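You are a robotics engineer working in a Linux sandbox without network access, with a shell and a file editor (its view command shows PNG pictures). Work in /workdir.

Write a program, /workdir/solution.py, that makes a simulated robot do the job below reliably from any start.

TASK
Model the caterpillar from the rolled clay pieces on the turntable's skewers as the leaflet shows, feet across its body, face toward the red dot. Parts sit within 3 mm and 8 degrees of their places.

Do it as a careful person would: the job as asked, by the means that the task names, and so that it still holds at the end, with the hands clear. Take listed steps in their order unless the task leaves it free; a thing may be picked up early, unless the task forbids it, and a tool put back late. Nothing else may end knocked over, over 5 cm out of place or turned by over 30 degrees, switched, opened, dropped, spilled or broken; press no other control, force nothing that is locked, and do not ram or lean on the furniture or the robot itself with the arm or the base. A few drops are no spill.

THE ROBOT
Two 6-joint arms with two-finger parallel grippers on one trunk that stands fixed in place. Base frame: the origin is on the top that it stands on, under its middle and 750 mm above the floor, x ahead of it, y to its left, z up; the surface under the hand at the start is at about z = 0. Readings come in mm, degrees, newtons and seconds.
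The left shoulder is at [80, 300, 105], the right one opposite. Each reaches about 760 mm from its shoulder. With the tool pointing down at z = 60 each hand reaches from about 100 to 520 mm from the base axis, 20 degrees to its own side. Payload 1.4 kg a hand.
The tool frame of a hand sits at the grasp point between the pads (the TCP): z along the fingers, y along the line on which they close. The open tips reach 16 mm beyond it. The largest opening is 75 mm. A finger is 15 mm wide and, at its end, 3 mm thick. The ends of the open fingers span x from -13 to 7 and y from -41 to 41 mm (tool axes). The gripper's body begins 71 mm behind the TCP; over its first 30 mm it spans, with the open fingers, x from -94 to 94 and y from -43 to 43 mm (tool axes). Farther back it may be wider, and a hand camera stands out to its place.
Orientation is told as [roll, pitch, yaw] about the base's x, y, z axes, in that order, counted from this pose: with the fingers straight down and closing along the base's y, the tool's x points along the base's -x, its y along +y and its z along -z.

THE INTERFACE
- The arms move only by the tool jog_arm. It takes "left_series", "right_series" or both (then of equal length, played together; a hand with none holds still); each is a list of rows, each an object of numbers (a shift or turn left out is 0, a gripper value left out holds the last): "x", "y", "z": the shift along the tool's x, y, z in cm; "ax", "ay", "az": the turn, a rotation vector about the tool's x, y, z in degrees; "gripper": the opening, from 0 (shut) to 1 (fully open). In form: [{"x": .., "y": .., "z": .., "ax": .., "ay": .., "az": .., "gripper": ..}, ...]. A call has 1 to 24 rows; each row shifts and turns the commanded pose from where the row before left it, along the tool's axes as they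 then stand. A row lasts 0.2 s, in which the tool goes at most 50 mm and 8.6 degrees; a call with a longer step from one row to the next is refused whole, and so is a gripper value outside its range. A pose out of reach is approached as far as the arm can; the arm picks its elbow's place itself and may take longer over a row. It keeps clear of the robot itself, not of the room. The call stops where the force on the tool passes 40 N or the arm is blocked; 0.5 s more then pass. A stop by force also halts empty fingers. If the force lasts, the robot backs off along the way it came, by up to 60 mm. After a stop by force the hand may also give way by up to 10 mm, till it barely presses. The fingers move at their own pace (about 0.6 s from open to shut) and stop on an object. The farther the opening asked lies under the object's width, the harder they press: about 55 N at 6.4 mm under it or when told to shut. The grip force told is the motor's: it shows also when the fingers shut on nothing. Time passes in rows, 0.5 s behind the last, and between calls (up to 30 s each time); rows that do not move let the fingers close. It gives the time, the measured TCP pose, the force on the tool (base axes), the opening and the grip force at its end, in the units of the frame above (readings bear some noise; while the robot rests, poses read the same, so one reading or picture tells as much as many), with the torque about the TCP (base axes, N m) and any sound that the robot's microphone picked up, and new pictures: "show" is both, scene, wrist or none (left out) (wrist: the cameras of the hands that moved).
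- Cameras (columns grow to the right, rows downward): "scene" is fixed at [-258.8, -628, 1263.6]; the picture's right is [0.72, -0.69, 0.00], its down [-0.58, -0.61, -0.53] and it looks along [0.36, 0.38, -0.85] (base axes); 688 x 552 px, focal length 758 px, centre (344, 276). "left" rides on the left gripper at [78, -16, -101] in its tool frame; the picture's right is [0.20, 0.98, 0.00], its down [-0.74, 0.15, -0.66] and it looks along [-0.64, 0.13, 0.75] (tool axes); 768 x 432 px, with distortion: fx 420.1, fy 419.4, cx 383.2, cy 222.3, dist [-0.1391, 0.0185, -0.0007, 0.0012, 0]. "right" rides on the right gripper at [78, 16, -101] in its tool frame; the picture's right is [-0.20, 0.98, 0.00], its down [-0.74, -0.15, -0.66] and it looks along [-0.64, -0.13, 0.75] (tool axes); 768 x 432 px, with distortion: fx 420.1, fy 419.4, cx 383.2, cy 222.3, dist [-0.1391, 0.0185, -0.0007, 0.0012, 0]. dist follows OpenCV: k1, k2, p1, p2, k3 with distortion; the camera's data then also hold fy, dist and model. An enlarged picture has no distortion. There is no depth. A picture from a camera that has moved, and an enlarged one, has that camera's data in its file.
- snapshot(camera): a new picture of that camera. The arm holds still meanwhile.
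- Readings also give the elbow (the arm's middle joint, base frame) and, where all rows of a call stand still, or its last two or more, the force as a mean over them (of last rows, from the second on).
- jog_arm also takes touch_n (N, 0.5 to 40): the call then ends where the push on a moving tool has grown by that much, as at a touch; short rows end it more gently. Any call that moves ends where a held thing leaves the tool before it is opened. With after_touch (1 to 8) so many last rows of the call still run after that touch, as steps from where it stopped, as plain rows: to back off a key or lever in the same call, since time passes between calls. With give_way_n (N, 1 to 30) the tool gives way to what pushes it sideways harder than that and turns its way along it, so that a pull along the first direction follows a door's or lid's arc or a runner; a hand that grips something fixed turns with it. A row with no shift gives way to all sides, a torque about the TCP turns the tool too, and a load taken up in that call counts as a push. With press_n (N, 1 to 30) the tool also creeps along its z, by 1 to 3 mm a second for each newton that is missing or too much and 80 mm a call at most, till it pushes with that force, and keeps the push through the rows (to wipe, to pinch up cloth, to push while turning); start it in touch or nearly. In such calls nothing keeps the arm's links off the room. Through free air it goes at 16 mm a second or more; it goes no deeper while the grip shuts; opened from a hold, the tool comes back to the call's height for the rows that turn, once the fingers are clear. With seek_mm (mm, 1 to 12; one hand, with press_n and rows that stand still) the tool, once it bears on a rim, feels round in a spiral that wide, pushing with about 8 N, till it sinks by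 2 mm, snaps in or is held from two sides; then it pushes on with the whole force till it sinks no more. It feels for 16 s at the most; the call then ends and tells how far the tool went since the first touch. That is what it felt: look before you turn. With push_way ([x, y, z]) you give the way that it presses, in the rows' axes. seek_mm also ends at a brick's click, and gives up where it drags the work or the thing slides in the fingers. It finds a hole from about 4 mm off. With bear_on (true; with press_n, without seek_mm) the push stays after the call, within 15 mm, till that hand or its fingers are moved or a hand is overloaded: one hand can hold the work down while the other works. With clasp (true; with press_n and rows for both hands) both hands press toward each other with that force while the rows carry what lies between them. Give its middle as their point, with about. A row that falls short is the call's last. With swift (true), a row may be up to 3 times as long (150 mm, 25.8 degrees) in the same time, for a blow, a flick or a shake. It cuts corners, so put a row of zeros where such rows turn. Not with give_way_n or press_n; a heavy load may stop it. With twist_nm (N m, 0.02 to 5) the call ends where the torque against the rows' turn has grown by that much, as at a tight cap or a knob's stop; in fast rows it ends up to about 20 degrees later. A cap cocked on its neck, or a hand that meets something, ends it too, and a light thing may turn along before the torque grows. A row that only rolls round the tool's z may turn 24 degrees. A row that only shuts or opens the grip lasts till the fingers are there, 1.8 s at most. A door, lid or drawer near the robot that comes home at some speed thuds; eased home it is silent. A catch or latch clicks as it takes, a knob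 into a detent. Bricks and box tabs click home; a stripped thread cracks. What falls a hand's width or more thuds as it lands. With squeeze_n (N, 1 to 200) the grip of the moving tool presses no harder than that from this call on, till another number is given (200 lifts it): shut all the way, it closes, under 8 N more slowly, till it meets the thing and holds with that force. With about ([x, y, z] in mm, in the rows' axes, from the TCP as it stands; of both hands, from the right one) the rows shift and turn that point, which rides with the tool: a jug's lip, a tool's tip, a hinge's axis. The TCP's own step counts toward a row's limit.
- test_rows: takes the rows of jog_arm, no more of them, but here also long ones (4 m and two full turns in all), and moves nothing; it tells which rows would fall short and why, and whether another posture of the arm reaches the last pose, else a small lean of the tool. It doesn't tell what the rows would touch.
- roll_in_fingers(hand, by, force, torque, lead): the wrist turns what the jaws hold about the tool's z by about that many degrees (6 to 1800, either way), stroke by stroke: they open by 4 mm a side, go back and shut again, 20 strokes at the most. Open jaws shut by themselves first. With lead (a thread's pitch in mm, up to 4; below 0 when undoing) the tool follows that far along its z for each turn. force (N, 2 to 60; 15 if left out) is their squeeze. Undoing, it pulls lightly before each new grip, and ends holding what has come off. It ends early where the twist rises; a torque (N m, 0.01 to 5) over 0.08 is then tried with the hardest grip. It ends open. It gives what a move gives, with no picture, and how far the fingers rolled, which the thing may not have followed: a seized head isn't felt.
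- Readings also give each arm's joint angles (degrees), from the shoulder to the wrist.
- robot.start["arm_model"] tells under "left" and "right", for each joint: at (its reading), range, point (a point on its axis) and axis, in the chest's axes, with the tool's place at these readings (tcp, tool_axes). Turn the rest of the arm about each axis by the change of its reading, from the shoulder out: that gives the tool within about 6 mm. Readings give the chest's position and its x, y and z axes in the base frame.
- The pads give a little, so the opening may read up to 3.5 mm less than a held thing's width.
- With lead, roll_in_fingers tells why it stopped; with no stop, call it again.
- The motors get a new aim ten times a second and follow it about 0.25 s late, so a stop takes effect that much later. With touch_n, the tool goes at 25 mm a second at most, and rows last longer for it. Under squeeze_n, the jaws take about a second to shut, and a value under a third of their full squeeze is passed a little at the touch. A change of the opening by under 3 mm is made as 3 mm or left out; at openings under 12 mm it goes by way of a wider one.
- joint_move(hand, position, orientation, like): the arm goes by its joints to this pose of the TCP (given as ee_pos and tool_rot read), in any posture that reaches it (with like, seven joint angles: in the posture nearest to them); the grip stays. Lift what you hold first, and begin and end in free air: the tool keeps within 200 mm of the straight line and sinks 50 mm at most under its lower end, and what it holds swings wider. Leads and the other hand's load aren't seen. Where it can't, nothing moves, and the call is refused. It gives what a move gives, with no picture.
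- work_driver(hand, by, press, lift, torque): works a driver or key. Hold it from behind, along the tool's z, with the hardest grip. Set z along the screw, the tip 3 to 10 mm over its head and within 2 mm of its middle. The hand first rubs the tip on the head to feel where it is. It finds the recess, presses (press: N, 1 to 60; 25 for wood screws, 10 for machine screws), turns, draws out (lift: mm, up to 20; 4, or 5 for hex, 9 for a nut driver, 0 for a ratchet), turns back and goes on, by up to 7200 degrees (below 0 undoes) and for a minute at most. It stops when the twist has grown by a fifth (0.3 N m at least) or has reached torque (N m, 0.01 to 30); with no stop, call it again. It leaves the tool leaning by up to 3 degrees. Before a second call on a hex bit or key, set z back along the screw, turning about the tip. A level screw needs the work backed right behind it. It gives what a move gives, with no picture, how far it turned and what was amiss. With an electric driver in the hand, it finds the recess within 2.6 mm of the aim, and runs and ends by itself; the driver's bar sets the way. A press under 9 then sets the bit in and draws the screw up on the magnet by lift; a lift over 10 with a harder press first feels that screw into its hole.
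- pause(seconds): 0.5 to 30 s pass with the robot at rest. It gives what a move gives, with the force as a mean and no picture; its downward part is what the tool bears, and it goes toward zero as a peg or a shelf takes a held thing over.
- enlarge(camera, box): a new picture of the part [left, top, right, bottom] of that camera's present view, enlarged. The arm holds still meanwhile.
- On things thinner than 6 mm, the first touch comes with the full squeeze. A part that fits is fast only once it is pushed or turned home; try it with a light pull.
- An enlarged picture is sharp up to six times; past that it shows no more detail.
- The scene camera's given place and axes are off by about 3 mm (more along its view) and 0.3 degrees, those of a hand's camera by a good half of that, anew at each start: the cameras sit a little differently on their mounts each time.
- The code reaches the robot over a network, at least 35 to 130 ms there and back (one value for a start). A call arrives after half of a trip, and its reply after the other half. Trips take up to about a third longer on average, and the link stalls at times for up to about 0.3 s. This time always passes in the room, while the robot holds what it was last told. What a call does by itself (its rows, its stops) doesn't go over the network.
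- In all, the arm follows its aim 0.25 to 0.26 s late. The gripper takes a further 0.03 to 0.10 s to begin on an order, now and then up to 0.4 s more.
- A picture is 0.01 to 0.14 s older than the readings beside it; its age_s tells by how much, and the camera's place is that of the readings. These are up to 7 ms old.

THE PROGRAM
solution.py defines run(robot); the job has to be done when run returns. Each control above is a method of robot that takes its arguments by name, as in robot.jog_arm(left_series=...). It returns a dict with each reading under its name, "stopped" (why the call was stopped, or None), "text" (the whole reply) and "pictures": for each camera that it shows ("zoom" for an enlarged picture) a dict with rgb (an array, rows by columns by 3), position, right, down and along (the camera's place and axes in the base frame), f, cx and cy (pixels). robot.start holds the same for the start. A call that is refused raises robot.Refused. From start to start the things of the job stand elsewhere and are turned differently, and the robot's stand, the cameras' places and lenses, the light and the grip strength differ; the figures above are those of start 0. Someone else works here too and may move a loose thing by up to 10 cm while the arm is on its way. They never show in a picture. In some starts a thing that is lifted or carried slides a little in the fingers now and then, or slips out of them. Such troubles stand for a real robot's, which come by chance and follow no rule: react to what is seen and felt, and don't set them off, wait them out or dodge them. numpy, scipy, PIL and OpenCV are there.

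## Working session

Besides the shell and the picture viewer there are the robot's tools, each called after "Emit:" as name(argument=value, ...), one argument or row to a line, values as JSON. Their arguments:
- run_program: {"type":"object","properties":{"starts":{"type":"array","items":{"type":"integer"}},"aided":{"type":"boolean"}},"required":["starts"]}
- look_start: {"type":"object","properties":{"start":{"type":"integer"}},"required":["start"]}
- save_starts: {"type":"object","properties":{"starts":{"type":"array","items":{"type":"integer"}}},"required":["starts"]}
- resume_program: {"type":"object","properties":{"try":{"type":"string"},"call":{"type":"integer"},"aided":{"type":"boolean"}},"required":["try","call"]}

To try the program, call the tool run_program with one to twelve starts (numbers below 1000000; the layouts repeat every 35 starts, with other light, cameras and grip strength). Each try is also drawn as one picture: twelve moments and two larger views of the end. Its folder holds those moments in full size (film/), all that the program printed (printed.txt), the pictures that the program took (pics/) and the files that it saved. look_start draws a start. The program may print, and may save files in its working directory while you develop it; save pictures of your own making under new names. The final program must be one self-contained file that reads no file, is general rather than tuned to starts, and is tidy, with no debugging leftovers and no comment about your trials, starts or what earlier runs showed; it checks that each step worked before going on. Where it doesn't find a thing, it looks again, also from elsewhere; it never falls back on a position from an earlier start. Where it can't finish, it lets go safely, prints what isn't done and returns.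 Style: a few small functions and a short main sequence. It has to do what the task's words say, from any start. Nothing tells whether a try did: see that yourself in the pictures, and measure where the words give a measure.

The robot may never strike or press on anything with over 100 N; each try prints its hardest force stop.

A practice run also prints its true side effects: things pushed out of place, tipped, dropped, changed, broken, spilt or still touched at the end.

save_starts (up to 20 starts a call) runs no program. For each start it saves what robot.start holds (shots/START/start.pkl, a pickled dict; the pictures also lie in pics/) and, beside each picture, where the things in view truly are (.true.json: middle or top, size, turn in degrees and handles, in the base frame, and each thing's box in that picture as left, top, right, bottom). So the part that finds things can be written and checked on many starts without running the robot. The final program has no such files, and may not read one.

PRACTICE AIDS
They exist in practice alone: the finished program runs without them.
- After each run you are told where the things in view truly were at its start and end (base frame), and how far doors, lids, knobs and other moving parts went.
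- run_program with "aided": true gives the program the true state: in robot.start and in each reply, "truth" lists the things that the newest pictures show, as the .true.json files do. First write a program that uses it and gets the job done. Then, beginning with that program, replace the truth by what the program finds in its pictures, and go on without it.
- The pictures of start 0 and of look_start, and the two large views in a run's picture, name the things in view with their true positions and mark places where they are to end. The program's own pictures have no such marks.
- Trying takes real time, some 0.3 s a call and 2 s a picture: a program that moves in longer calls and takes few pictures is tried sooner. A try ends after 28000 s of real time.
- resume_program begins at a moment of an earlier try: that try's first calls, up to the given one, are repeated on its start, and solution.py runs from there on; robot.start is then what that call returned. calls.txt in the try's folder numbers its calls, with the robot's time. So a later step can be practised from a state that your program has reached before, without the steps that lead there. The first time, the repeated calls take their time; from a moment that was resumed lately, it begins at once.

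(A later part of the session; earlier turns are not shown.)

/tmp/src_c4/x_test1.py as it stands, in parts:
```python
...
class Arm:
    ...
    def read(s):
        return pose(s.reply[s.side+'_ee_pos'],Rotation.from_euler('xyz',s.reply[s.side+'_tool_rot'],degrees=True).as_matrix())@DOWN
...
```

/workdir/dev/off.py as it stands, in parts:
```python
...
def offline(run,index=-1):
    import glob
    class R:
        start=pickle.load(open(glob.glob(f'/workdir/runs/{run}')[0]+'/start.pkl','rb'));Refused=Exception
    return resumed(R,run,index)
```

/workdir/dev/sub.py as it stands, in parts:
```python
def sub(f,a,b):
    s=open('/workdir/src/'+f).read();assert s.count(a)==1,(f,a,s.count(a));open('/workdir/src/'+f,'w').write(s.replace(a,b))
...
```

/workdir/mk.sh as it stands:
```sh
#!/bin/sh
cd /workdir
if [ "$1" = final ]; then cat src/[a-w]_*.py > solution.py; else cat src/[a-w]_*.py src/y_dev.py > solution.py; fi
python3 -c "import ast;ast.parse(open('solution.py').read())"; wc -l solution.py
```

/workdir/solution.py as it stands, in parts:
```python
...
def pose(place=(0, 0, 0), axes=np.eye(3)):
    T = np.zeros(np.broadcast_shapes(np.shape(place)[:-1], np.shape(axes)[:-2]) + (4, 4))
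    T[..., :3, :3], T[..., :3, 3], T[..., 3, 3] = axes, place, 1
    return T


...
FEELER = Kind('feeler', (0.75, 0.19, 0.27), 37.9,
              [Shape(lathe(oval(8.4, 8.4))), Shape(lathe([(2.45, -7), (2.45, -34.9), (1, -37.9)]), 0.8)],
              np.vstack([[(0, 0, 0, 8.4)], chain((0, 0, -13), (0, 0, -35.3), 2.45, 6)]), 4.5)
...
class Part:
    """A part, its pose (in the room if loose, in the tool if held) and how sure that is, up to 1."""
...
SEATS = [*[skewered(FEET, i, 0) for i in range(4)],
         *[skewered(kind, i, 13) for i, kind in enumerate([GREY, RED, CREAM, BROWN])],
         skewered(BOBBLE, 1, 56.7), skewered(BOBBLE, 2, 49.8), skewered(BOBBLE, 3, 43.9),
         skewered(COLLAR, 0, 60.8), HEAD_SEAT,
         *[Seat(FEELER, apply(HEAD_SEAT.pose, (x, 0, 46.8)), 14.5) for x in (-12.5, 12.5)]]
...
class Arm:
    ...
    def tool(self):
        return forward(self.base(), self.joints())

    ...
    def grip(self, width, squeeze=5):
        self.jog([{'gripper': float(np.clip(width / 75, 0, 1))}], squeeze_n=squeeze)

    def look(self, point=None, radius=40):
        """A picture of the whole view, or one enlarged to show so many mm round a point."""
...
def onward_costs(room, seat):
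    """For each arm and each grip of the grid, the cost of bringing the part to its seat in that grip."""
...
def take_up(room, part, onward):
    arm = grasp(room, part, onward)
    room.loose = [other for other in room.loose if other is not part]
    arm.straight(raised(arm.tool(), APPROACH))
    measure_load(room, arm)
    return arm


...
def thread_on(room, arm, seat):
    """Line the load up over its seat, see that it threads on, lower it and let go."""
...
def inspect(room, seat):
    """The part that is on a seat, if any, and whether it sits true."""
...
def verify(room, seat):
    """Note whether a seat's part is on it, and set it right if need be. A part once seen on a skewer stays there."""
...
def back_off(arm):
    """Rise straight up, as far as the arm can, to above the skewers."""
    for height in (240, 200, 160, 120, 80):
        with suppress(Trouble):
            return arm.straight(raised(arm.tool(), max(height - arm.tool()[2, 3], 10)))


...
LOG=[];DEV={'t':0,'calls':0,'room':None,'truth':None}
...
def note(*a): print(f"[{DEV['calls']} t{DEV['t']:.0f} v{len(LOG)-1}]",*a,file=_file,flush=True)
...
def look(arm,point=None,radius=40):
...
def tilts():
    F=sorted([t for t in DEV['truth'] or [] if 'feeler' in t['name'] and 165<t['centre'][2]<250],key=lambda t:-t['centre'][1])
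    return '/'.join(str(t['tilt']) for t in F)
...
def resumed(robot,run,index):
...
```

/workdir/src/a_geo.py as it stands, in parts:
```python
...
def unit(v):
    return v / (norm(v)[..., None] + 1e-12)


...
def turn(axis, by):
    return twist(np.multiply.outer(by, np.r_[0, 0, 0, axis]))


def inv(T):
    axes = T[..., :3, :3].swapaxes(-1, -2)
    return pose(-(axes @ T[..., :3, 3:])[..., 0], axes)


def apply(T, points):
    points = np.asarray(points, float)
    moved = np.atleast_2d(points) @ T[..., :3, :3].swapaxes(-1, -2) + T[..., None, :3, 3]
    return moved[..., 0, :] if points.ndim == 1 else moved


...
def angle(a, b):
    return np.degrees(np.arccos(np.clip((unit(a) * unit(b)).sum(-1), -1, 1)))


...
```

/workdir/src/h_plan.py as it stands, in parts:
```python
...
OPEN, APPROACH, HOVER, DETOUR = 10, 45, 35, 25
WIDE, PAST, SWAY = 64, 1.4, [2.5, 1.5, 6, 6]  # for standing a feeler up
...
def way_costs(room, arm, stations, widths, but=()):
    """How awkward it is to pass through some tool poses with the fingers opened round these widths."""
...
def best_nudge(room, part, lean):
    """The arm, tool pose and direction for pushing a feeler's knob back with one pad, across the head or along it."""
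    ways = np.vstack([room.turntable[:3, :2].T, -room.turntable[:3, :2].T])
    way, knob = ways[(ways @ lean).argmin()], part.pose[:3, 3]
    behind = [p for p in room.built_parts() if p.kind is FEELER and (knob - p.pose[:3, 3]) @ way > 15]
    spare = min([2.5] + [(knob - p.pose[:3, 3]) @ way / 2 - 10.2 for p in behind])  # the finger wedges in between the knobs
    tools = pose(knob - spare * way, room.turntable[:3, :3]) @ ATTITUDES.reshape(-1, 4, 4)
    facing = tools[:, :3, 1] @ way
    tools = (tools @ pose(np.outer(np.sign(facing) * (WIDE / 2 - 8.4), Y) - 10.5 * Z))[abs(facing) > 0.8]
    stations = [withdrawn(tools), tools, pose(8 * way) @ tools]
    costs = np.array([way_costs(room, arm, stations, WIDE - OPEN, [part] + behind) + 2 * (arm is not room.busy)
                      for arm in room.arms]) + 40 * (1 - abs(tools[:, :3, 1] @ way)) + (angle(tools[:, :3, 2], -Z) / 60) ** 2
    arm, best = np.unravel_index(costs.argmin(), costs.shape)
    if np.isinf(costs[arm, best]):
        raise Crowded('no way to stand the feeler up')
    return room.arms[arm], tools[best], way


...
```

```bash
cd /workdir; grep -n "put_on feeler\|inspect feeler" runs/033_start84/dev.txt | head -20; cat dev/t.sh dev/b.sh dev/nud.py dev/ins.py dev/s.py
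```

```text
354:[741 t1109 v235] put_on feeler DONE cpu 225 rss 384
358:[745 t1113 v238] inspect feeler False [-5.1 -0.4 -0.   0.   0.  -0. ] 10
373:[771 t1148 v247] inspect feeler False [-5.  1. -0. -0.  0.  0.] 10
390:[796 t1181 v258] inspect feeler True [ 1.7  0.   0.  -0.  -0.   0. ] 3
411:[830 t1227 v269] put_on feeler DONE cpu 250 rss 384
415:[834 t1230 v272] inspect feeler False [-3.2  2.8  0.  -0.   0.  -0. ] 7/9
432:[859 t1263 v283] inspect feeler False [-3.3 -3.8 -0.   0.   0.  -0. ] 9/10
446:[883 t1305 v291] inspect feeler False [-1.4  3.1  0.  -0.  -0.  -0. ] 9/8
462:[913 t1354 v301] inspect feeler False [-3.3 -2.9 -0.   0.  -0.  -0. ] 10/8
475:[937 t1391 v308] inspect feeler False [-3.6  2.4  0.   0.   0.   0. ] 10/9
491:[967 t1440 v318] inspect feeler False [-3.3 -3.8 -0.   0.   0.  -0. ] 10/10
507:[995 t1483 v328] inspect feeler True [ 0.3  3.3  0.   0.   0.  -0. ] 10/7
514:[1002 t1491 v333] inspect feeler False [ 3.1  3.6  0.  -0.   0.  -0. ] 10/7
529:[1028 t1538 v342] inspect feeler False [ 3.4 -1.4  0.  -0.   0.  -0. ] 7/7
543:[1051 t1575 v350] inspect feeler False [ 3.2  3.6  0.   0.   0.  -0. ] 10/7
559:[1079 t1624 v360] inspect feeler False [ 3.3 -2.9  0.  -0.  -0.  -0. ] 8/7
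574:[1109 t1668 v369] inspect feeler False [ 3.2  3.4  0.  -0.  -0.   0. ] 9/7
591:[1139 t1718 v380] inspect feeler True [ 3.2 -1.8  0.   0.  -0.  -0. ] 7/8
598:[1146 t1726 v385] inspect feeler False [ 1.   3.9  0.  -0.   0.  -0. ] 7/8
614:[1170 t1758 v395] inspect feeler True [-1.9 -1.2 -0.   0.  -0.  -0. ] 8/3
#!/bin/sh
# troubles with context
for f in /workdir/runs/$1*/dev.txt; do echo "== $f"; grep -B${2:-4} "\(put_on\|verify\|recover\) TROUBLE" $f | grep -v "survey\|sight_turn" | cut -c1-${3:-185}; done
#!/bin/sh
# the lines about one kind: run kind [from-call to-call]
grep -h "$2\|best_rest\|best_seating\|TROUBLE\|STOP\|MAKESHIFT" /workdir/runs/$1/dev.txt | grep -v survey | awk -F'[[ ]' -v a=${3:-0} -v b=${4:-99999} '$2>=a && $2<=b' | sed 's/  */ /g; s/ t[0-9]* v/ v/; s/measure_load/load/; s/ moved \[[^]]*\]//' | cut -c1-150
import sys,re,glob
for f in sorted(glob.glob(f'/workdir/runs/{sys.argv[1]}*/dev.txt')):
    print('==',f[14:-8]);out=[]
    for l in open(f):
        w=l.split()
        if 'NUDGED' in l:
            s=[x for x in w if re.match(r'^-?[\d.]+:',x)];out.append(f"\n   {w[2]} {w[4]} {w[5]} {s[0].split(':')[1]}>{s[-2].split(':')[1] if len(s)>1 else ''}>{s[-1].split(':')[1]} n{len(s)} {w[-1]}")
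        elif '] inspect feeler' in l:
            m=re.search(r'feeler (\w+) \[\s*(\S+)\s+(\S+)',l);out.append(f"{m[1][0]}({m[2]},{m[3]}){w[-1]}" if m else 'None')
        elif 'put_on feeler DONE' in l: out.append('\n PUT')
        elif 'straighten done' in l and out: out.append('\n STRAIGHTEN')
    print(' '.join(out))
exec(open('/workdir/dev/lib.py').read())
import re
for run in sys.argv[1:]:
  for d in sorted(glob.glob(f'/workdir/runs/{run}*')):
    L=log(os.path.basename(d));T=open(d+'/dev.txt').read().split('\n')
    for i,e in enumerate(L[:-1]):
        if e['built']<13 or not e['truth'] or not e['load'] or L[i+1]['load'] or e['tag']!='measure_load': continue
        F=[t for t in e['truth'] if 'feeler' in t['name'] and 175<t['centre'][2]<186]
        if not F: continue
        f=max(F,key=lambda t:t['centre'][2]);G=[t for t in L[i+1]['truth'] if 'feeler' in t['name']]
        if not G: continue
        g=min(G,key=lambda t:norm(np.subtract(t['centre'],f['centre'])))
        s=[l for l in T if f' v{i}]' in l and 'straight' in l];tool=e['tool'];fp=e['fits'][0][3]
        tl=e['tool'];print(d[14:],i,e['side'][0],f"pitch {np.degrees(np.arcsin(tl[2,0])):.0f} slant {np.degrees(np.arcsin(tl[2,1])):.1f} held {f['tilt']} z{f['centre'][2]:.0f} -> {g['tilt']}",'|',re.sub(r'\s+',' ',s[-1].split('straight')[1]) if s else '')
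exec(open('/workdir/dev/lib.py').read())
idx=[i for a in sys.argv[2:] for i in (range(int(a.split('-')[0]),int(a.split('-')[1])+1) if '-' in a else [int(a)])]
show(sys.argv[1],idx,3 if len(idx)<10 else 4,620 if len(idx)<10 else 470)
```

```bash
cd /workdir; grep -n "replant" -A22 /tmp/src_c7/i_task.py | head -70; sed -n '1,5p' runs/033_start84/calls.txt; sed -n '848,854p' runs/033_start84/calls.txt | cut -c1-150
```

```text
238:def replant(room, seat, part):
239-    """Draw a leaning feeler out and stand it in again."""
240-    room.built.remove(seat)
241-    part = Part(FEELER, pose(part.pose[:3, 3]), 0.9)
242-    thread_on(room, take_up(room, part, onward_costs(room, seat)), seat)
243-
244-
245-def doubt(room, seat, within=65):
246-    """Have a seat inspected next, and then those so near it whose parts can turn or lean."""
247-    near = [other for other in room.built if other.kind in (FEET, HEAD, FEELER) and gap(other.pose, seat.pose)[0] < within]
248-    room.doubted = list(dict.fromkeys([seat] + near + room.doubted))
249-
250-
251-def put_on(room, seat):
252-    thread_on(room, fetch(room, seat), seat)
253-    doubt(room, seat)
254-
255-
256-def verify(room, seat):
257-    """Note whether a seat's part is on it, and set it right if need be. A part once seen on a skewer stays there."""
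258-    covered = seat.kind is FEET and SEATS[SEATS.index(seat) + 4] in room.built
259-    part, true = (None, False) if covered else inspect(room, seat)
260-    room.doubted.remove(seat)
--
267:        (replant if seat.kind is FEELER else straighten)(room, seat, part)
268-
269-
270-def back_off(arm):
271-    """Rise straight up, as far as the arm can, to above the skewers."""
272-    for height in (240, 200, 160, 120, 80):
273-        with suppress(Trouble):
274-            return arm.straight(raised(arm.tool(), max(height - arm.tool()[2, 3], 10)))
275-
276-
277-def recover(room):
278-    """Get clear, find out what has moved, and empty the hand."""
279-    back_off(room.busy)
280-    for arm in room.arms:
281-        if arm.load:
282-            arm.grip(0)
283-            arm.load = arm.load if arm.holds() else None
284-    survey(room)
285-    for arm in room.arms:
286-        if arm.load:
287-            set_down(room, arm, any_grip([arm]))
288-
289-
1 5.5 s jog_arm
2 6.4 s jog_arm
3 7.4 s jog_arm
4 13.1 s jog_arm
5 14.0 s jog_arm
848 1225.4 s jog_arm
849 1226.9 s jog_arm
850 1230.2 s jog_arm
851 1230.4 s enlarge
852 1230.8 s enlarge
853 1231.2 s enlarge
854 1233.2 s jog_arm
```

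```bash
cd /workdir; cat > /tmp/z_test36.py <<'EOF'

def settle(room,tag):
    room.fixes=[];room.doubted=SEATS[-2:]
    while room.doubted and len(room.fixes)<9:
        try: verify(room,room.doubted[0])
        except Trouble as e: note('RESULT',e);back_off(room.busy)
    note('RESULT',tag,len(room.fixes),tilts())
def run(robot):
    global release
    room=resumed(robot,'033_start84',270)
    try:
        settle(room,'first')
        for i in range(4):
            seat=SEATS[13+i%2]
            part,true=inspect(room,seat);room.built.pop(seat)
            part=Part(FEELER,pose(part.pose[:3,3]),0.9)
            arm=take_up(room,part,onward_costs(room,seat))
            keep=release
            def release(arm,width):
                arm.grip(width+3.5);arm.look(arm.tool()[:3,3],40);note('RESULT caged',tilts());keep(arm,width)
            thread_on(room,arm,seat);release=keep
            inspect(room,seat);note('RESULT put',i%2,tilts())
            settle(room,i)
    except Exception: note(traceback.format_exc())
    pickle.dump(LOG,open('log.pkl','wb'))
EOF
./mk.sh; cat /tmp/z_test36.py >> solution.py
```

```text
1702 solution.py
```

Emit:
resume_program(
  try="033_start84",
  call=851,
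  aided=true,
)

```text
start 84: the program ran to its end; ended at 2386 s after 949 calls; force stops 0; side effects: none; picture: runs/036_start84/film.png
truly, at the start (base frame, mm): modelling turntable middle [376.0, -256.0, 74.0], turned -90.0 degrees; pair of clay feet middle [180.0, -45.0, 10.0], turned 85.0 degrees; grey clay ball middle [554.0, 64.0, 24.0], turned 5.0 degrees; pair of clay feet middle [455.0, -26.0, 17.0], turned -150.0 degrees; red clay ball middle [350.0, 139.0, 32.0], turned 23.0 degrees; pair of clay feet middle [99.0, -71.0, 7.0], turned -115.0 degrees; cream clay ball middle [341.0, 57.0, 29.0], turned -65.0 degrees; pair of clay feet middle [214.0, 123.0, 17.0], turned 180.0 degrees; brown clay ball middle [279.0, 139.0, 25.0], turned 109.0 degrees; blue clay collar middle [404.0, -566.0, 16.0], turned -24.0 degrees; green clay head middle [436.0, -472.0, 35.0], turned -139.0 degrees; red clay feeler middle [312.0, -426.0, 16.0], turned -46.0 degrees; red clay feeler middle [452.0, -584.0, 16.0], turned 96.0 degrees; caterpillar ware board middle [356.0, -256.0, 12.0], turned -90.0 degrees; caterpillar leaflet middle [620.0, -270.0, 133.0], turned -90.0 degrees
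truly, at the end (base frame, mm): modelling turntable middle [376.0, -256.0, 74.0], turned -90.0 degrees; pair of clay feet middle [378.0, -292.0, 53.0], turned -89.0 degrees; grey clay ball middle [372.0, -198.0, 83.0], turned -29.0 degrees; pair of clay feet middle [372.0, -198.0, 53.0], turned -87.0 degrees; red clay ball middle [382.0, -248.0, 81.0], turned -21.0 degrees; yellow clay bobble middle [368.0, -331.0, 99.0], turned -141.0 degrees; pair of clay feet middle [368.0, -331.0, 53.0], turned -90.0 degrees; cream clay ball middle [378.0, -293.0, 78.0], turned -141.0 degrees; yellow clay bobble middle [382.0, -248.0, 112.0], turned -18.0 degrees; pair of clay feet middle [382.0, -248.0, 53.0], turned -90.0 degrees; brown clay ball middle [368.0, -331.0, 74.0], turned 14.0 degrees; yellow clay bobble middle [378.0, -293.0, 105.0], turned -79.0 degrees; blue clay collar middle [371.0, -198.0, 112.0], turned -52.0 degrees; green clay head middle [372.0, -198.0, 143.0], turned -86.0 degrees; red clay feeler middle [372.0, -185.0, 174.0], turned -11.0 degrees; red clay feeler middle [373.0, -210.0, 174.0], turned -31.0 degrees
```

```bash
cd /workdir; grep "RESULT\|TROUBLE\|STOP" runs/036_start84/dev.txt | cut -c1-200; python3 dev/nud.py 036; grep NUDGED runs/036_start84/dev.txt | cut -c1-220 | head -30
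```

```text
[295 t1601 v114] RESULT first 9 3/5
[323 t1634 v125] RESULT caged 1/10
[329 t1640 v128] RESULT put 0 2/10
[405 t1731 v162] RESULT 0 2 2/4
[431 t1760 v173] RESULT caged 0/6
[437 t1766 v176] RESULT put 1 0/6
[445 t1772 v182] RESULT 1 0 0/6
[484 t1815 v193] RESULT caged 7/9
[490 t1821 v196] RESULT put 0 8/9
[769 t2161 v307] RESULT 2 9 7/4
[794 t2196 v318] RESULT caged 8/1
[800 t2202 v321] RESULT put 1 8/1
[945 t2385 v379] RESULT 3 5 3/0
== 036_start84
F(1.5,3.5)7/9 
   v12] y- r-19/-16 -3.4,0.9>0.9,1.0>2.3,1.4 n9 6/10 F(2.5,-2.4)6/10 
   v21] x- r-30/0 -3.0,3.1>-1.2,3.6>2.2,4.1 n5 8/9 F(-2.,-4.2)8/9 
   v34] y+ r-29/-16 -4.1,2.3>1.3,4.6>3.0,5.1 n9 11/9 F(-5.1,3.)11/9 
   v46] x+ r-30/0 -5.7,3.4>1.1,4.2>1.4,4.3 n8 7/9 F(0.9,3.8)7/9 
   v58] y- r-19/-16 -3.9,0.4>1.4,-0.4>1.5,-0.3 n8 2/10 T(0.2,-1.4)2/10 F(-3.2,3.6)2/10 
   v76] y- r19/16 -3.7,-2.8>1.1,-2.0>1.6,-2.1 n9 3/7 F(-3.3,-1.4)3/7 
   v85] x+ r-30/0 -3.1,-1.6>-0.2,-1.3>1.9,-1.8 n5 11/5 T(1.6,-2.6)11/5 F(-5.1,-3.)11/5 
   v101] x+ r-30/0 -4.4,-2.5>1.0,-3.1>1.5,-3.1 n7 7/5 F(0.4,-3.7)7/5 
   v114] y+ r-40/-8 -4.2,0.6>1.1,-0.3>2.0,-0.4 n9 3/5 T(1.,2.2)3/5 T(-0.9,-1.2)2/10 T(-0.8,-1.1)2/10 F(3.5,-3.8)2/10 
   v143] y+ r40/8 -4.2,-2.3>1.1,-4.2>1.8,-4.3 n8 2/10 F(5.1,2.4)2/10 
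   v154] x- r-30/0 -6.2,-2.8>-1.0,-2.2>2.0,-2.4 n7 2/4 T(-1.9,1.7)2/4 T(-1.,-1.5)2/4 T(-2.,1.7)2/4 T(-1.1,2.8)0/6 T(-0.9,-0.4)0/6 T(-1.,2.7)0/6 T(-0.7,-0.3)0/6 F(-2.6,3.8)8/9 F(-2.7,3.8)8/9 
   v208] y- r-19/-16 -3.6,-3.5>1.3,-5.9>1.9,-5.9 n8 10/9 F(-4.9,-1.9)10/9 
   v218] x+ r-30/0 -4.1,-1.8>-0.6,-1.5>1.6,-1.3 n6 3/9 T(0.2,-1.9)3/9 F(-3.2,2.9)3/9 
   v233] x+ r-30/0 -3.3,3.1>1.1,3.8>1.7,4.0 n6 10/7 F(1.3,3.7)10/7 
   v244] y- r19/16 -3.6,1.0>0.2,4.9>1.8,5.0 n7 10/9 F(4.8,-1.3)10/9 
   v255] x- r-30/0 -4.6,1.0>1.0,3.1>1.8,3.3 n7 11/7 F(-0.5,-3.8)11/7 
   v267] y+ r-40/-8 -4.3,1.8>1.3,-3.9>1.8,-4.1 n8 11/9 F(4.9,1.8)11/9 
   v279] x- r-30/0 -5.6,-2.3>1.3,-1.8>2.5,-1.7 n8 11/4 T(-1.8,1.8)11/4 F(-4.9,-3.4)11/4 
   v296] x+ r-30/0 -4.7,-3.2>1.4,-3.6>2.9,-3.4 n8 8/4 F(2.7,-3.5)8/4 
   v307] y+ r-40/-8 -3.9,-1.7>0.9,-3.1>1.9,-3.2 n7 7/4 T(-1.9,1.9)7/4 T(-0.7,-0.1)8/1 F(3.1,2.4)8/1 
   v329] x- r-30/0 -2.7,-3.8>-0.3,-3.4>1.4,-3.8 n4 8/0 F(-0.9,3.8)8/0 
   v341] y- r-19/-16 -4.1,-1.1>0.9,1.6>2.5,1.7 n8 8/0 F(3.4,-2.5)8/0 
   v350] x- r-30/0 -4.0,3.0>-0.2,3.7>1.5,4.0 n5 8/0 F(-0.9,-4.1)8/0 
   v361] y+ r-40/-8 -4.8,1.7>0.5,-1.8>1.7,-2.3 n7 7/0 F(3.2,1.6)7/0 
   v371] x- r-30/0 -3.3,-2.2>1.0,-1.9>1.4,-1.6 n6 3/0 T(-0.4,1.9)3/0 T(-0.3,0.)3/0
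[28 t1266 v12] NUDGED y- r-19/-16 0.3:-3.4,0.9 1.3:-3.3,0.6 2.7:-3.0,0.7 3.8:-1.9,0.8 6.2:0.9,0.8 6.2:0.9,0.8 6.5:0.8,0.7 6.5:0.9,1.0 8.0:2.3,1.4 6/10
[55 t1300 v21] NUDGED x- r-30/0 0.1:-3.0,3.1 0.9:-2.3,3.5 2.4:-1.3,3.6 2.4:-1.2,3.6 5.8:2.2,4.1 8/9
[94 t1349 v34] NUDGED y+ r-29/-16 -0.3:-4.1,2.3 0.2:-4.0,1.9 1.5:-4.0,2.3 2.2:-4.2,2.4 5.4:-1.9,2.9 5.5:-1.7,2.9 6.9:-0.3,4.0 8.5:1.3,4.6 9.9:3.0,5.1 11/9
[126 t1390 v46] NUDGED x+ r-30/0 0.3:-5.7,3.4 1.5:-4.7,3.7 3.6:-4.0,4.4 5.6:-2.0,4.5 7.4:-0.1,4.3 8.1:0.7,4.2 8.6:1.1,4.2 9.0:1.4,4.3 7/9
[154 t1427 v58] NUDGED y- r-19/-16 -0.4:-3.9,0.4 0.1:-3.8,0.7 0.9:-3.8,0.6 3.5:-2.5,0.7 5.3:-0.8,0.1 7.0:1.1,-0.6 7.2:1.4,-0.4 7.3:1.5,-0.3 2/10
[192 t1478 v76] NUDGED y- r19/16 -0.6:-3.7,-2.8 0.2:-3.7,-3.2 1.7:-3.7,-2.7 4.0:-1.7,-2.8 4.7:-1.4,-2.7 6.5:0.7,-2.3 6.6:0.8,-2.0 7.0:1.1,-2.0 7.2:1.6,-2.1 3/7
[219 t1510 v85] NUDGED x+ r-30/0 0.6:-3.1,-1.6 1.3:-2.4,-1.3 3.1:-0.6,-1.4 3.4:-0.2,-1.3 5.5:1.9,-1.8 11/5
[257 t1553 v101] NUDGED x+ r-30/0 0.2:-4.4,-2.5 0.7:-3.9,-2.5 1.9:-4.2,-2.3 4.5:-3.0,-2.7 6.8:-0.7,-3.5 8.5:1.0,-3.1 8.9:1.5,-3.1 7/5
[292 t1597 v114] NUDGED y+ r-40/-8 0.5:-4.2,0.6 0.8:-4.0,0.6 2.1:-3.7,0.5 3.8:-2.0,-0.0 4.9:-1.1,0.1 5.9:0.2,-0.1 7.0:0.8,-0.1 7.3:1.1,-0.3 8.1:2.0,-0.4 3/5
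[361 t1680 v143] NUDGED y+ r40/8 -0.7:-4.2,-2.3 0.1:-4.2,-2.6 0.9:-4.4,-2.3 3.3:-2.7,-4.1 5.4:-0.5,-4.1 5.9:-0.0,-4.2 6.9:1.1,-4.2 7.6:1.8,-4.3 2/10
[392 t1716 v154] NUDGED x- r-30/0 -0.1:-6.2,-2.8 1.1:-5.2,-2.6 2.0:-4.5,-2.2 4.1:-3.5,-2.4 6.4:-1.2,-2.4 6.5:-1.0,-2.2 9.6:2.0,-2.4 2/4
[516 t1852 v208] NUDGED y- r-19/-16 0.1:-3.6,-3.5 0.4:-3.4,-3.8 1.0:-3.5,-3.8 2.0:-3.6,-3.7 4.6:-1.4,-5.6 5.7:-0.0,-6.4 7.1:1.3,-5.9 7.8:1.9,-5.9 10/9
[545 t1889 v218] NUDGED x+ r-30/0 -0.4:-4.1,-1.8 1.9:-3.7,-1.5 4.2:-2.9,-1.6 5.2:-1.9,-1.6 6.5:-0.6,-1.5 8.3:1.6,-1.3 3/9
[578 t1927 v233] NUDGED x+ r-30/0 -0.1:-3.3,3.1 0.2:-2.9,3.2 2.6:-0.8,3.6 3.5:0.0,3.7 4.6:1.1,3.8 5.2:1.7,4.0 10/7
[608 t1962 v244] NUDGED y- r19/16 -0.0:-3.6,1.0 0.8:-3.7,1.6 2.8:-3.0,1.2 3.9:-2.1,2.4 5.2:-0.9,4.6 6.3:0.2,4.9 7.8:1.8,5.0 10/9
[639 t1998 v255] NUDGED x- r-30/0 -0.1:-4.6,1.0 1.3:-3.5,1.3 2.4:-3.6,1.3 4.6:-2.6,1.6 7.0:-0.2,3.1 8.1:1.0,3.1 8.8:1.8,3.3 11/7
[670 t2038 v267] NUDGED y+ r-40/-8 0.3:-4.3,1.8 1.3:-3.9,1.8 2.7:-3.1,-0.2 3.6:-3.4,-3.1 6.6:-0.7,-3.2 7.3:-0.0,-4.1 8.5:1.3,-3.9 8.9:1.8,-4.1 11/9
[702 t2078 v279] NUDGED x- r-30/0 -0.8:-5.6,-2.3 0.2:-4.8,-2.4 1.5:-4.1,-1.9 3.5:-3.7,-1.9 4.9:-2.3,-2.1 6.1:-1.1,-1.8 8.4:1.3,-1.8 9.6:2.5,-1.7 11/4
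[737 t2120 v296] NUDGED x+ r-30/0 -0.0:-4.7,-3.2 2.5:-4.6,-3.4 4.4:-2.7,-4.1 5.9:-1.1,-3.9 7.0:0.0,-3.7 8.1:1.2,-3.6 8.3:1.4,-3.6 9.9:2.9,-3.4 8/4
[766 t2157 v307] NUDGED y+ r-40/-8 0.6:-3.9,-1.7 1.0:-3.9,-1.4 2.6:-3.3,-2.0 4.4:-1.6,-2.4 4.7:-1.3,-2.6 7.3:0.9,-3.1 8.1:1.9,-3.2 7/4
[817 t2223 v329] NUDGED x- r-30/0 0.1:-2.7,-3.8 1.3:-1.8,-3.6 3.3:-0.3,-3.4 5.0:1.4,-3.8 8/0
[849 t2264 v341] NUDGED y- r-19/-16 0.2:-4.1,-1.1 0.8:-4.1,-0.9 2.6:-3.1,-1.1 4.3:-1.4,-0.9 5.9:-0.4,0.9 6.4:0.3,1.4 7.3:0.9,1.6 8.6:2.5,1.7 8/0
[871 t2295 v350] NUDGED x- r-30/0 -0.3:-4.0,3.0 0.8:-3.1,3.1 1.6:-2.3,3.6 3.6:-0.2,3.7 5.3:1.5,4.0 8/0
[902 t2334 v361] NUDGED y+ r-40/-8 -0.7:-4.8,1.7 -0.2:-4.5,1.8 1.7:-4.5,1.8 3.8:-3.1,0.2 5.0:-2.4,-0.7 8.0:0.5,-1.8 9.2:1.7,-2.3 7/0
[931 t2371 v371] NUDGED x- r-30/0 -0.3:-3.3,-2.2 0.1:-3.0,-2.1 1.5:-2.1,-1.9 3.9:0.3,-1.9 4.6:1.0,-1.9 5.0:1.4,-1.6 3/0
```

```bash
cd /workdir; cat /tmp/z_off.py; cat dev/off.py; cat dev/sub.py
```

```text
exec(open('/workdir/dev/off.py').read())
for run in ['020_start7','020_start37','033_start84','033_start79','033_start96','019_start12']:
    room=offline(run);room.built={s:s.pose for s in SEATS};room.busy=room.arms[1]
    print(run,room.turntable[:2,3])
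    for s in (13,14):
      for nb in (3,):
        seat,other=SEATS[s],SEATS[27-s];inw=unit((other.pose-seat.pose)[:3,3]);out=[]
        room.built[other]=pose(-nb*inw)@other.pose
        for a in range(0,360,90):
            lean=room.turntable[:3,:3]@apply(turn(Z,a),inw)*(3.2 if a==0 else 4)
            part=Part(FEELER,pose(lean)@room.turntable@seat.pose);room.built[seat]=inv(room.turntable)@part.pose
            try: best_nudge(room,part,lean);out+=[' '.join(DEV['seq'])]
            except Crowded: out+=['none']
        print(s,nb,' | '.join(out))
import os;os.makedirs('/tmp/off',exist_ok=True);os.chdir('/tmp/off')
exec(open('/workdir/solution.py').read())
def offline(run,index=-1):
    import glob
    class R:
        start=pickle.load(open(glob.glob(f'/workdir/runs/{run}')[0]+'/start.pkl','rb'));Refused=Exception
    return resumed(R,run,index)
def sub(f,a,b):
    s=open('/workdir/src/'+f).read();assert s.count(a)==1,(f,a,s.count(a));open('/workdir/src/'+f,'w').write(s.replace(a,b))
def between(f,a,b,new):
    s=open('/workdir/src/'+f).read();i=s.index(a);j=s.index(b,i) if b else len(s);open('/workdir/src/'+f,'w').write(s[:i]+new+s[j:])
```

```bash
cd /workdir; ./mk.sh; cat > /tmp/z_off2.py <<'EOF'
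exec(open('/workdir/dev/off.py').read())
for run in ['020_start7','020_start37','033_start84','033_start79','033_start96','019_start12']:
    room=offline(run);room.built={s:s.pose for s in SEATS};room.busy=room.arms[1]
    print(run,room.turntable[:2,3])
    for s in (13,14):
      for nb in (3,):
        seat,other=SEATS[s],SEATS[27-s];inw=unit((other.pose-seat.pose)[:3,3]);out=[]
        room.built[other]=pose(-nb*inw)@other.pose
        for a in range(0,360,90):
            lean=room.turntable[:3,:3]@apply(turn(Z,a),inw)*(3.2 if a==0 else 4)
            part=Part(FEELER,pose(lean)@room.turntable@seat.pose);room.built[seat]=inv(room.turntable)@part.pose
            try:
                arm,T,way=best_nudge(room,part,lean);n=T[:3,1]*np.sign(T[:3,1]@way)
                out+=[' '.join(DEV['seq'])+f' side{angle(n*[1,1,0],way):.0f} up{np.degrees(np.arcsin(n[2])):.0f}']
            except Crowded: out+=['none']
        print(s,nb,' | '.join(out))
EOF
time python3 /tmp/z_off2.py
```

```text
1702 solution.py
020_start7 [367.2 -55.5]
13 3 x- r-40/0 side0 up0 | y- r-30/-8 side0 up-8 | x+ r-40/0 side0 up-0 | y+ r-30/-8 side0 up8
14 3 x+ r-40/0 side0 up-0 | y+ r-40/0 side0 up-0 | x- r-40/0 side0 up0 | y- r-40/0 side0 up0
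020_start37 [ 317.8 -100.3]
13 3 x- r-40/0 side0 up0 | y- r-20/-8 side0 up-8 | x+ r-40/0 side0 up-0 | y+ r-30/0 side0 up-0
14 3 x+ r-30/0 side0 up-0 | y+ r-40/0 side0 up-0 | x- r-40/0 side0 up0 | y- r-40/0 side0 up0
033_start84 [ 383.6 -243. ]
13 3 x- r-30/0 side0 up0 | y- r-19/-16 side0 up-16 | x+ r-30/0 side0 up-0 | y+ r-40/-8 side15 up8
14 3 x+ r-30/0 side0 up-0 | y+ r19/16 side0 up16 | x- r-30/0 side0 up0 | y- r19/16 side0 up-16
033_start79 [350.  -81.2]
13 3 x- r-40/0 side0 up-0 | y- r-30/8 side0 up8 | x+ r-40/0 side0 up0 | y+ r-30/8 side0 up-8
14 3 x+ r-30/0 side0 up0 | y+ r-40/0 side0 up-0 | x- r-40/0 side0 up-0 | y- r-40/0 side0 up0
033_start96 [ 371.8 -164.9]
13 3 x- r-40/0 side0 up0 | y- r-30/-8 side0 up-8 | x+ r-30/0 side0 up-0 | y+ r-30/-8 side0 up8
14 3 x+ r-30/0 side0 up-0 | y+ r30/8 side0 up8 | x- r-30/0 side0 up0 | y- r30/8 side0 up-8
019_start12 [356.3  69. ]
13 3 x- r-70/0 side0 up0 | y- r-29/-16 side0 up-16 | x+ r-60/0 side0 up-0 | y+ r-40/-8 side15 up8
14 3 x+ r-50/0 side0 up-0 | y+ r-60/0 side0 up-0 | x- r-60/0 side0 up0 | y- r-60/0 side0 up0
real	0m10.342s
user	0m10.145s
sys	0m0.270s
```

```bash
cd /workdir; python3 - <<'EOF'
exec(open('dev/sub.py').read())
sub('h_plan.py',"""    costs = np.array([way_costs(room, arm, stations, WIDE - OPEN, [part] + behind) + 2 * (arm is not room.busy)
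                      for arm in room.arms]) + 40 * (1 - abs(tools[:, :3, 1] @ way)) + (angle(tools[:, :3, 2], -Z) / 60) ** 2
""","""    askew = 50 * abs(tools[:, :3, 1] @ np.cross(Z, way)) + 20 * tools[:, 2, 1] ** 2 + (angle(tools[:, :3, 2], -Z) / 60) ** 2
    costs = np.array([way_costs(room, arm, stations, WIDE - OPEN, [part] + behind) + askew + 2 * (arm is not room.busy)
                      for arm in room.arms])
""")
EOF
./mk.sh; python3 /tmp/z_off2.py
```

```text
1703 solution.py
020_start7 [367.2 -55.5]
13 3 x- r-40/0 side0 up0 | y- r-30/-8 side0 up-8 | x+ r-40/0 side0 up-0 | y+ r-30/-8 side0 up8
14 3 x+ r-40/0 side0 up-0 | y+ r-40/0 side0 up-0 | x- r-40/0 side0 up0 | y- r-40/0 side0 up0
020_start37 [ 317.8 -100.3]
13 3 x- r-40/0 side0 up0 | y- r-20/-8 side0 up-8 | x+ r-40/0 side0 up-0 | y+ r-30/0 side0 up-0
14 3 x+ r-30/0 side0 up-0 | y+ r-40/0 side0 up-0 | x- r-40/0 side0 up0 | y- r-40/0 side0 up0
033_start84 [ 383.6 -243. ]
13 3 x- r-30/0 side0 up0 | y- r-19/-16 side0 up-16 | x+ r-30/0 side0 up-0 | y+ r-19/-16 side0 up16
14 3 x+ r-30/0 side0 up-0 | y+ r19/16 side0 up16 | x- r-30/0 side0 up0 | y- r19/16 side0 up-16
033_start79 [350.  -81.2]
13 3 x- r-40/0 side0 up-0 | y- r-30/8 side0 up8 | x+ r-40/0 side0 up0 | y+ r-30/8 side0 up-8
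14 3 x+ r-30/0 side0 up0 | y+ r-40/0 side0 up-0 | x- r-40/0 side0 up-0 | y- r-40/0 side0 up0
033_start96 [ 371.8 -164.9]
13 3 x- r-40/0 side0 up0 | y- r-30/-8 side0 up-8 | x+ r-30/0 side0 up-0 | y+ r-30/-8 side0 up8
14 3 x+ r-30/0 side0 up-0 | y+ r30/8 side0 up8 | x- r-30/0 side0 up0 | y- r30/8 side0 up-8
019_start12 [356.3  69. ]
13 3 x- r-70/0 side0 up0 | y- r-29/-16 side0 up-16 | x+ r-60/0 side0 up-0 | y+ l40/-8 side0 up8
14 3 x+ r-50/0 side0 up-0 | y+ r-60/0 side0 up-0 | x- r-60/0 side0 up0 | y- r-60/0 side0 up0
```

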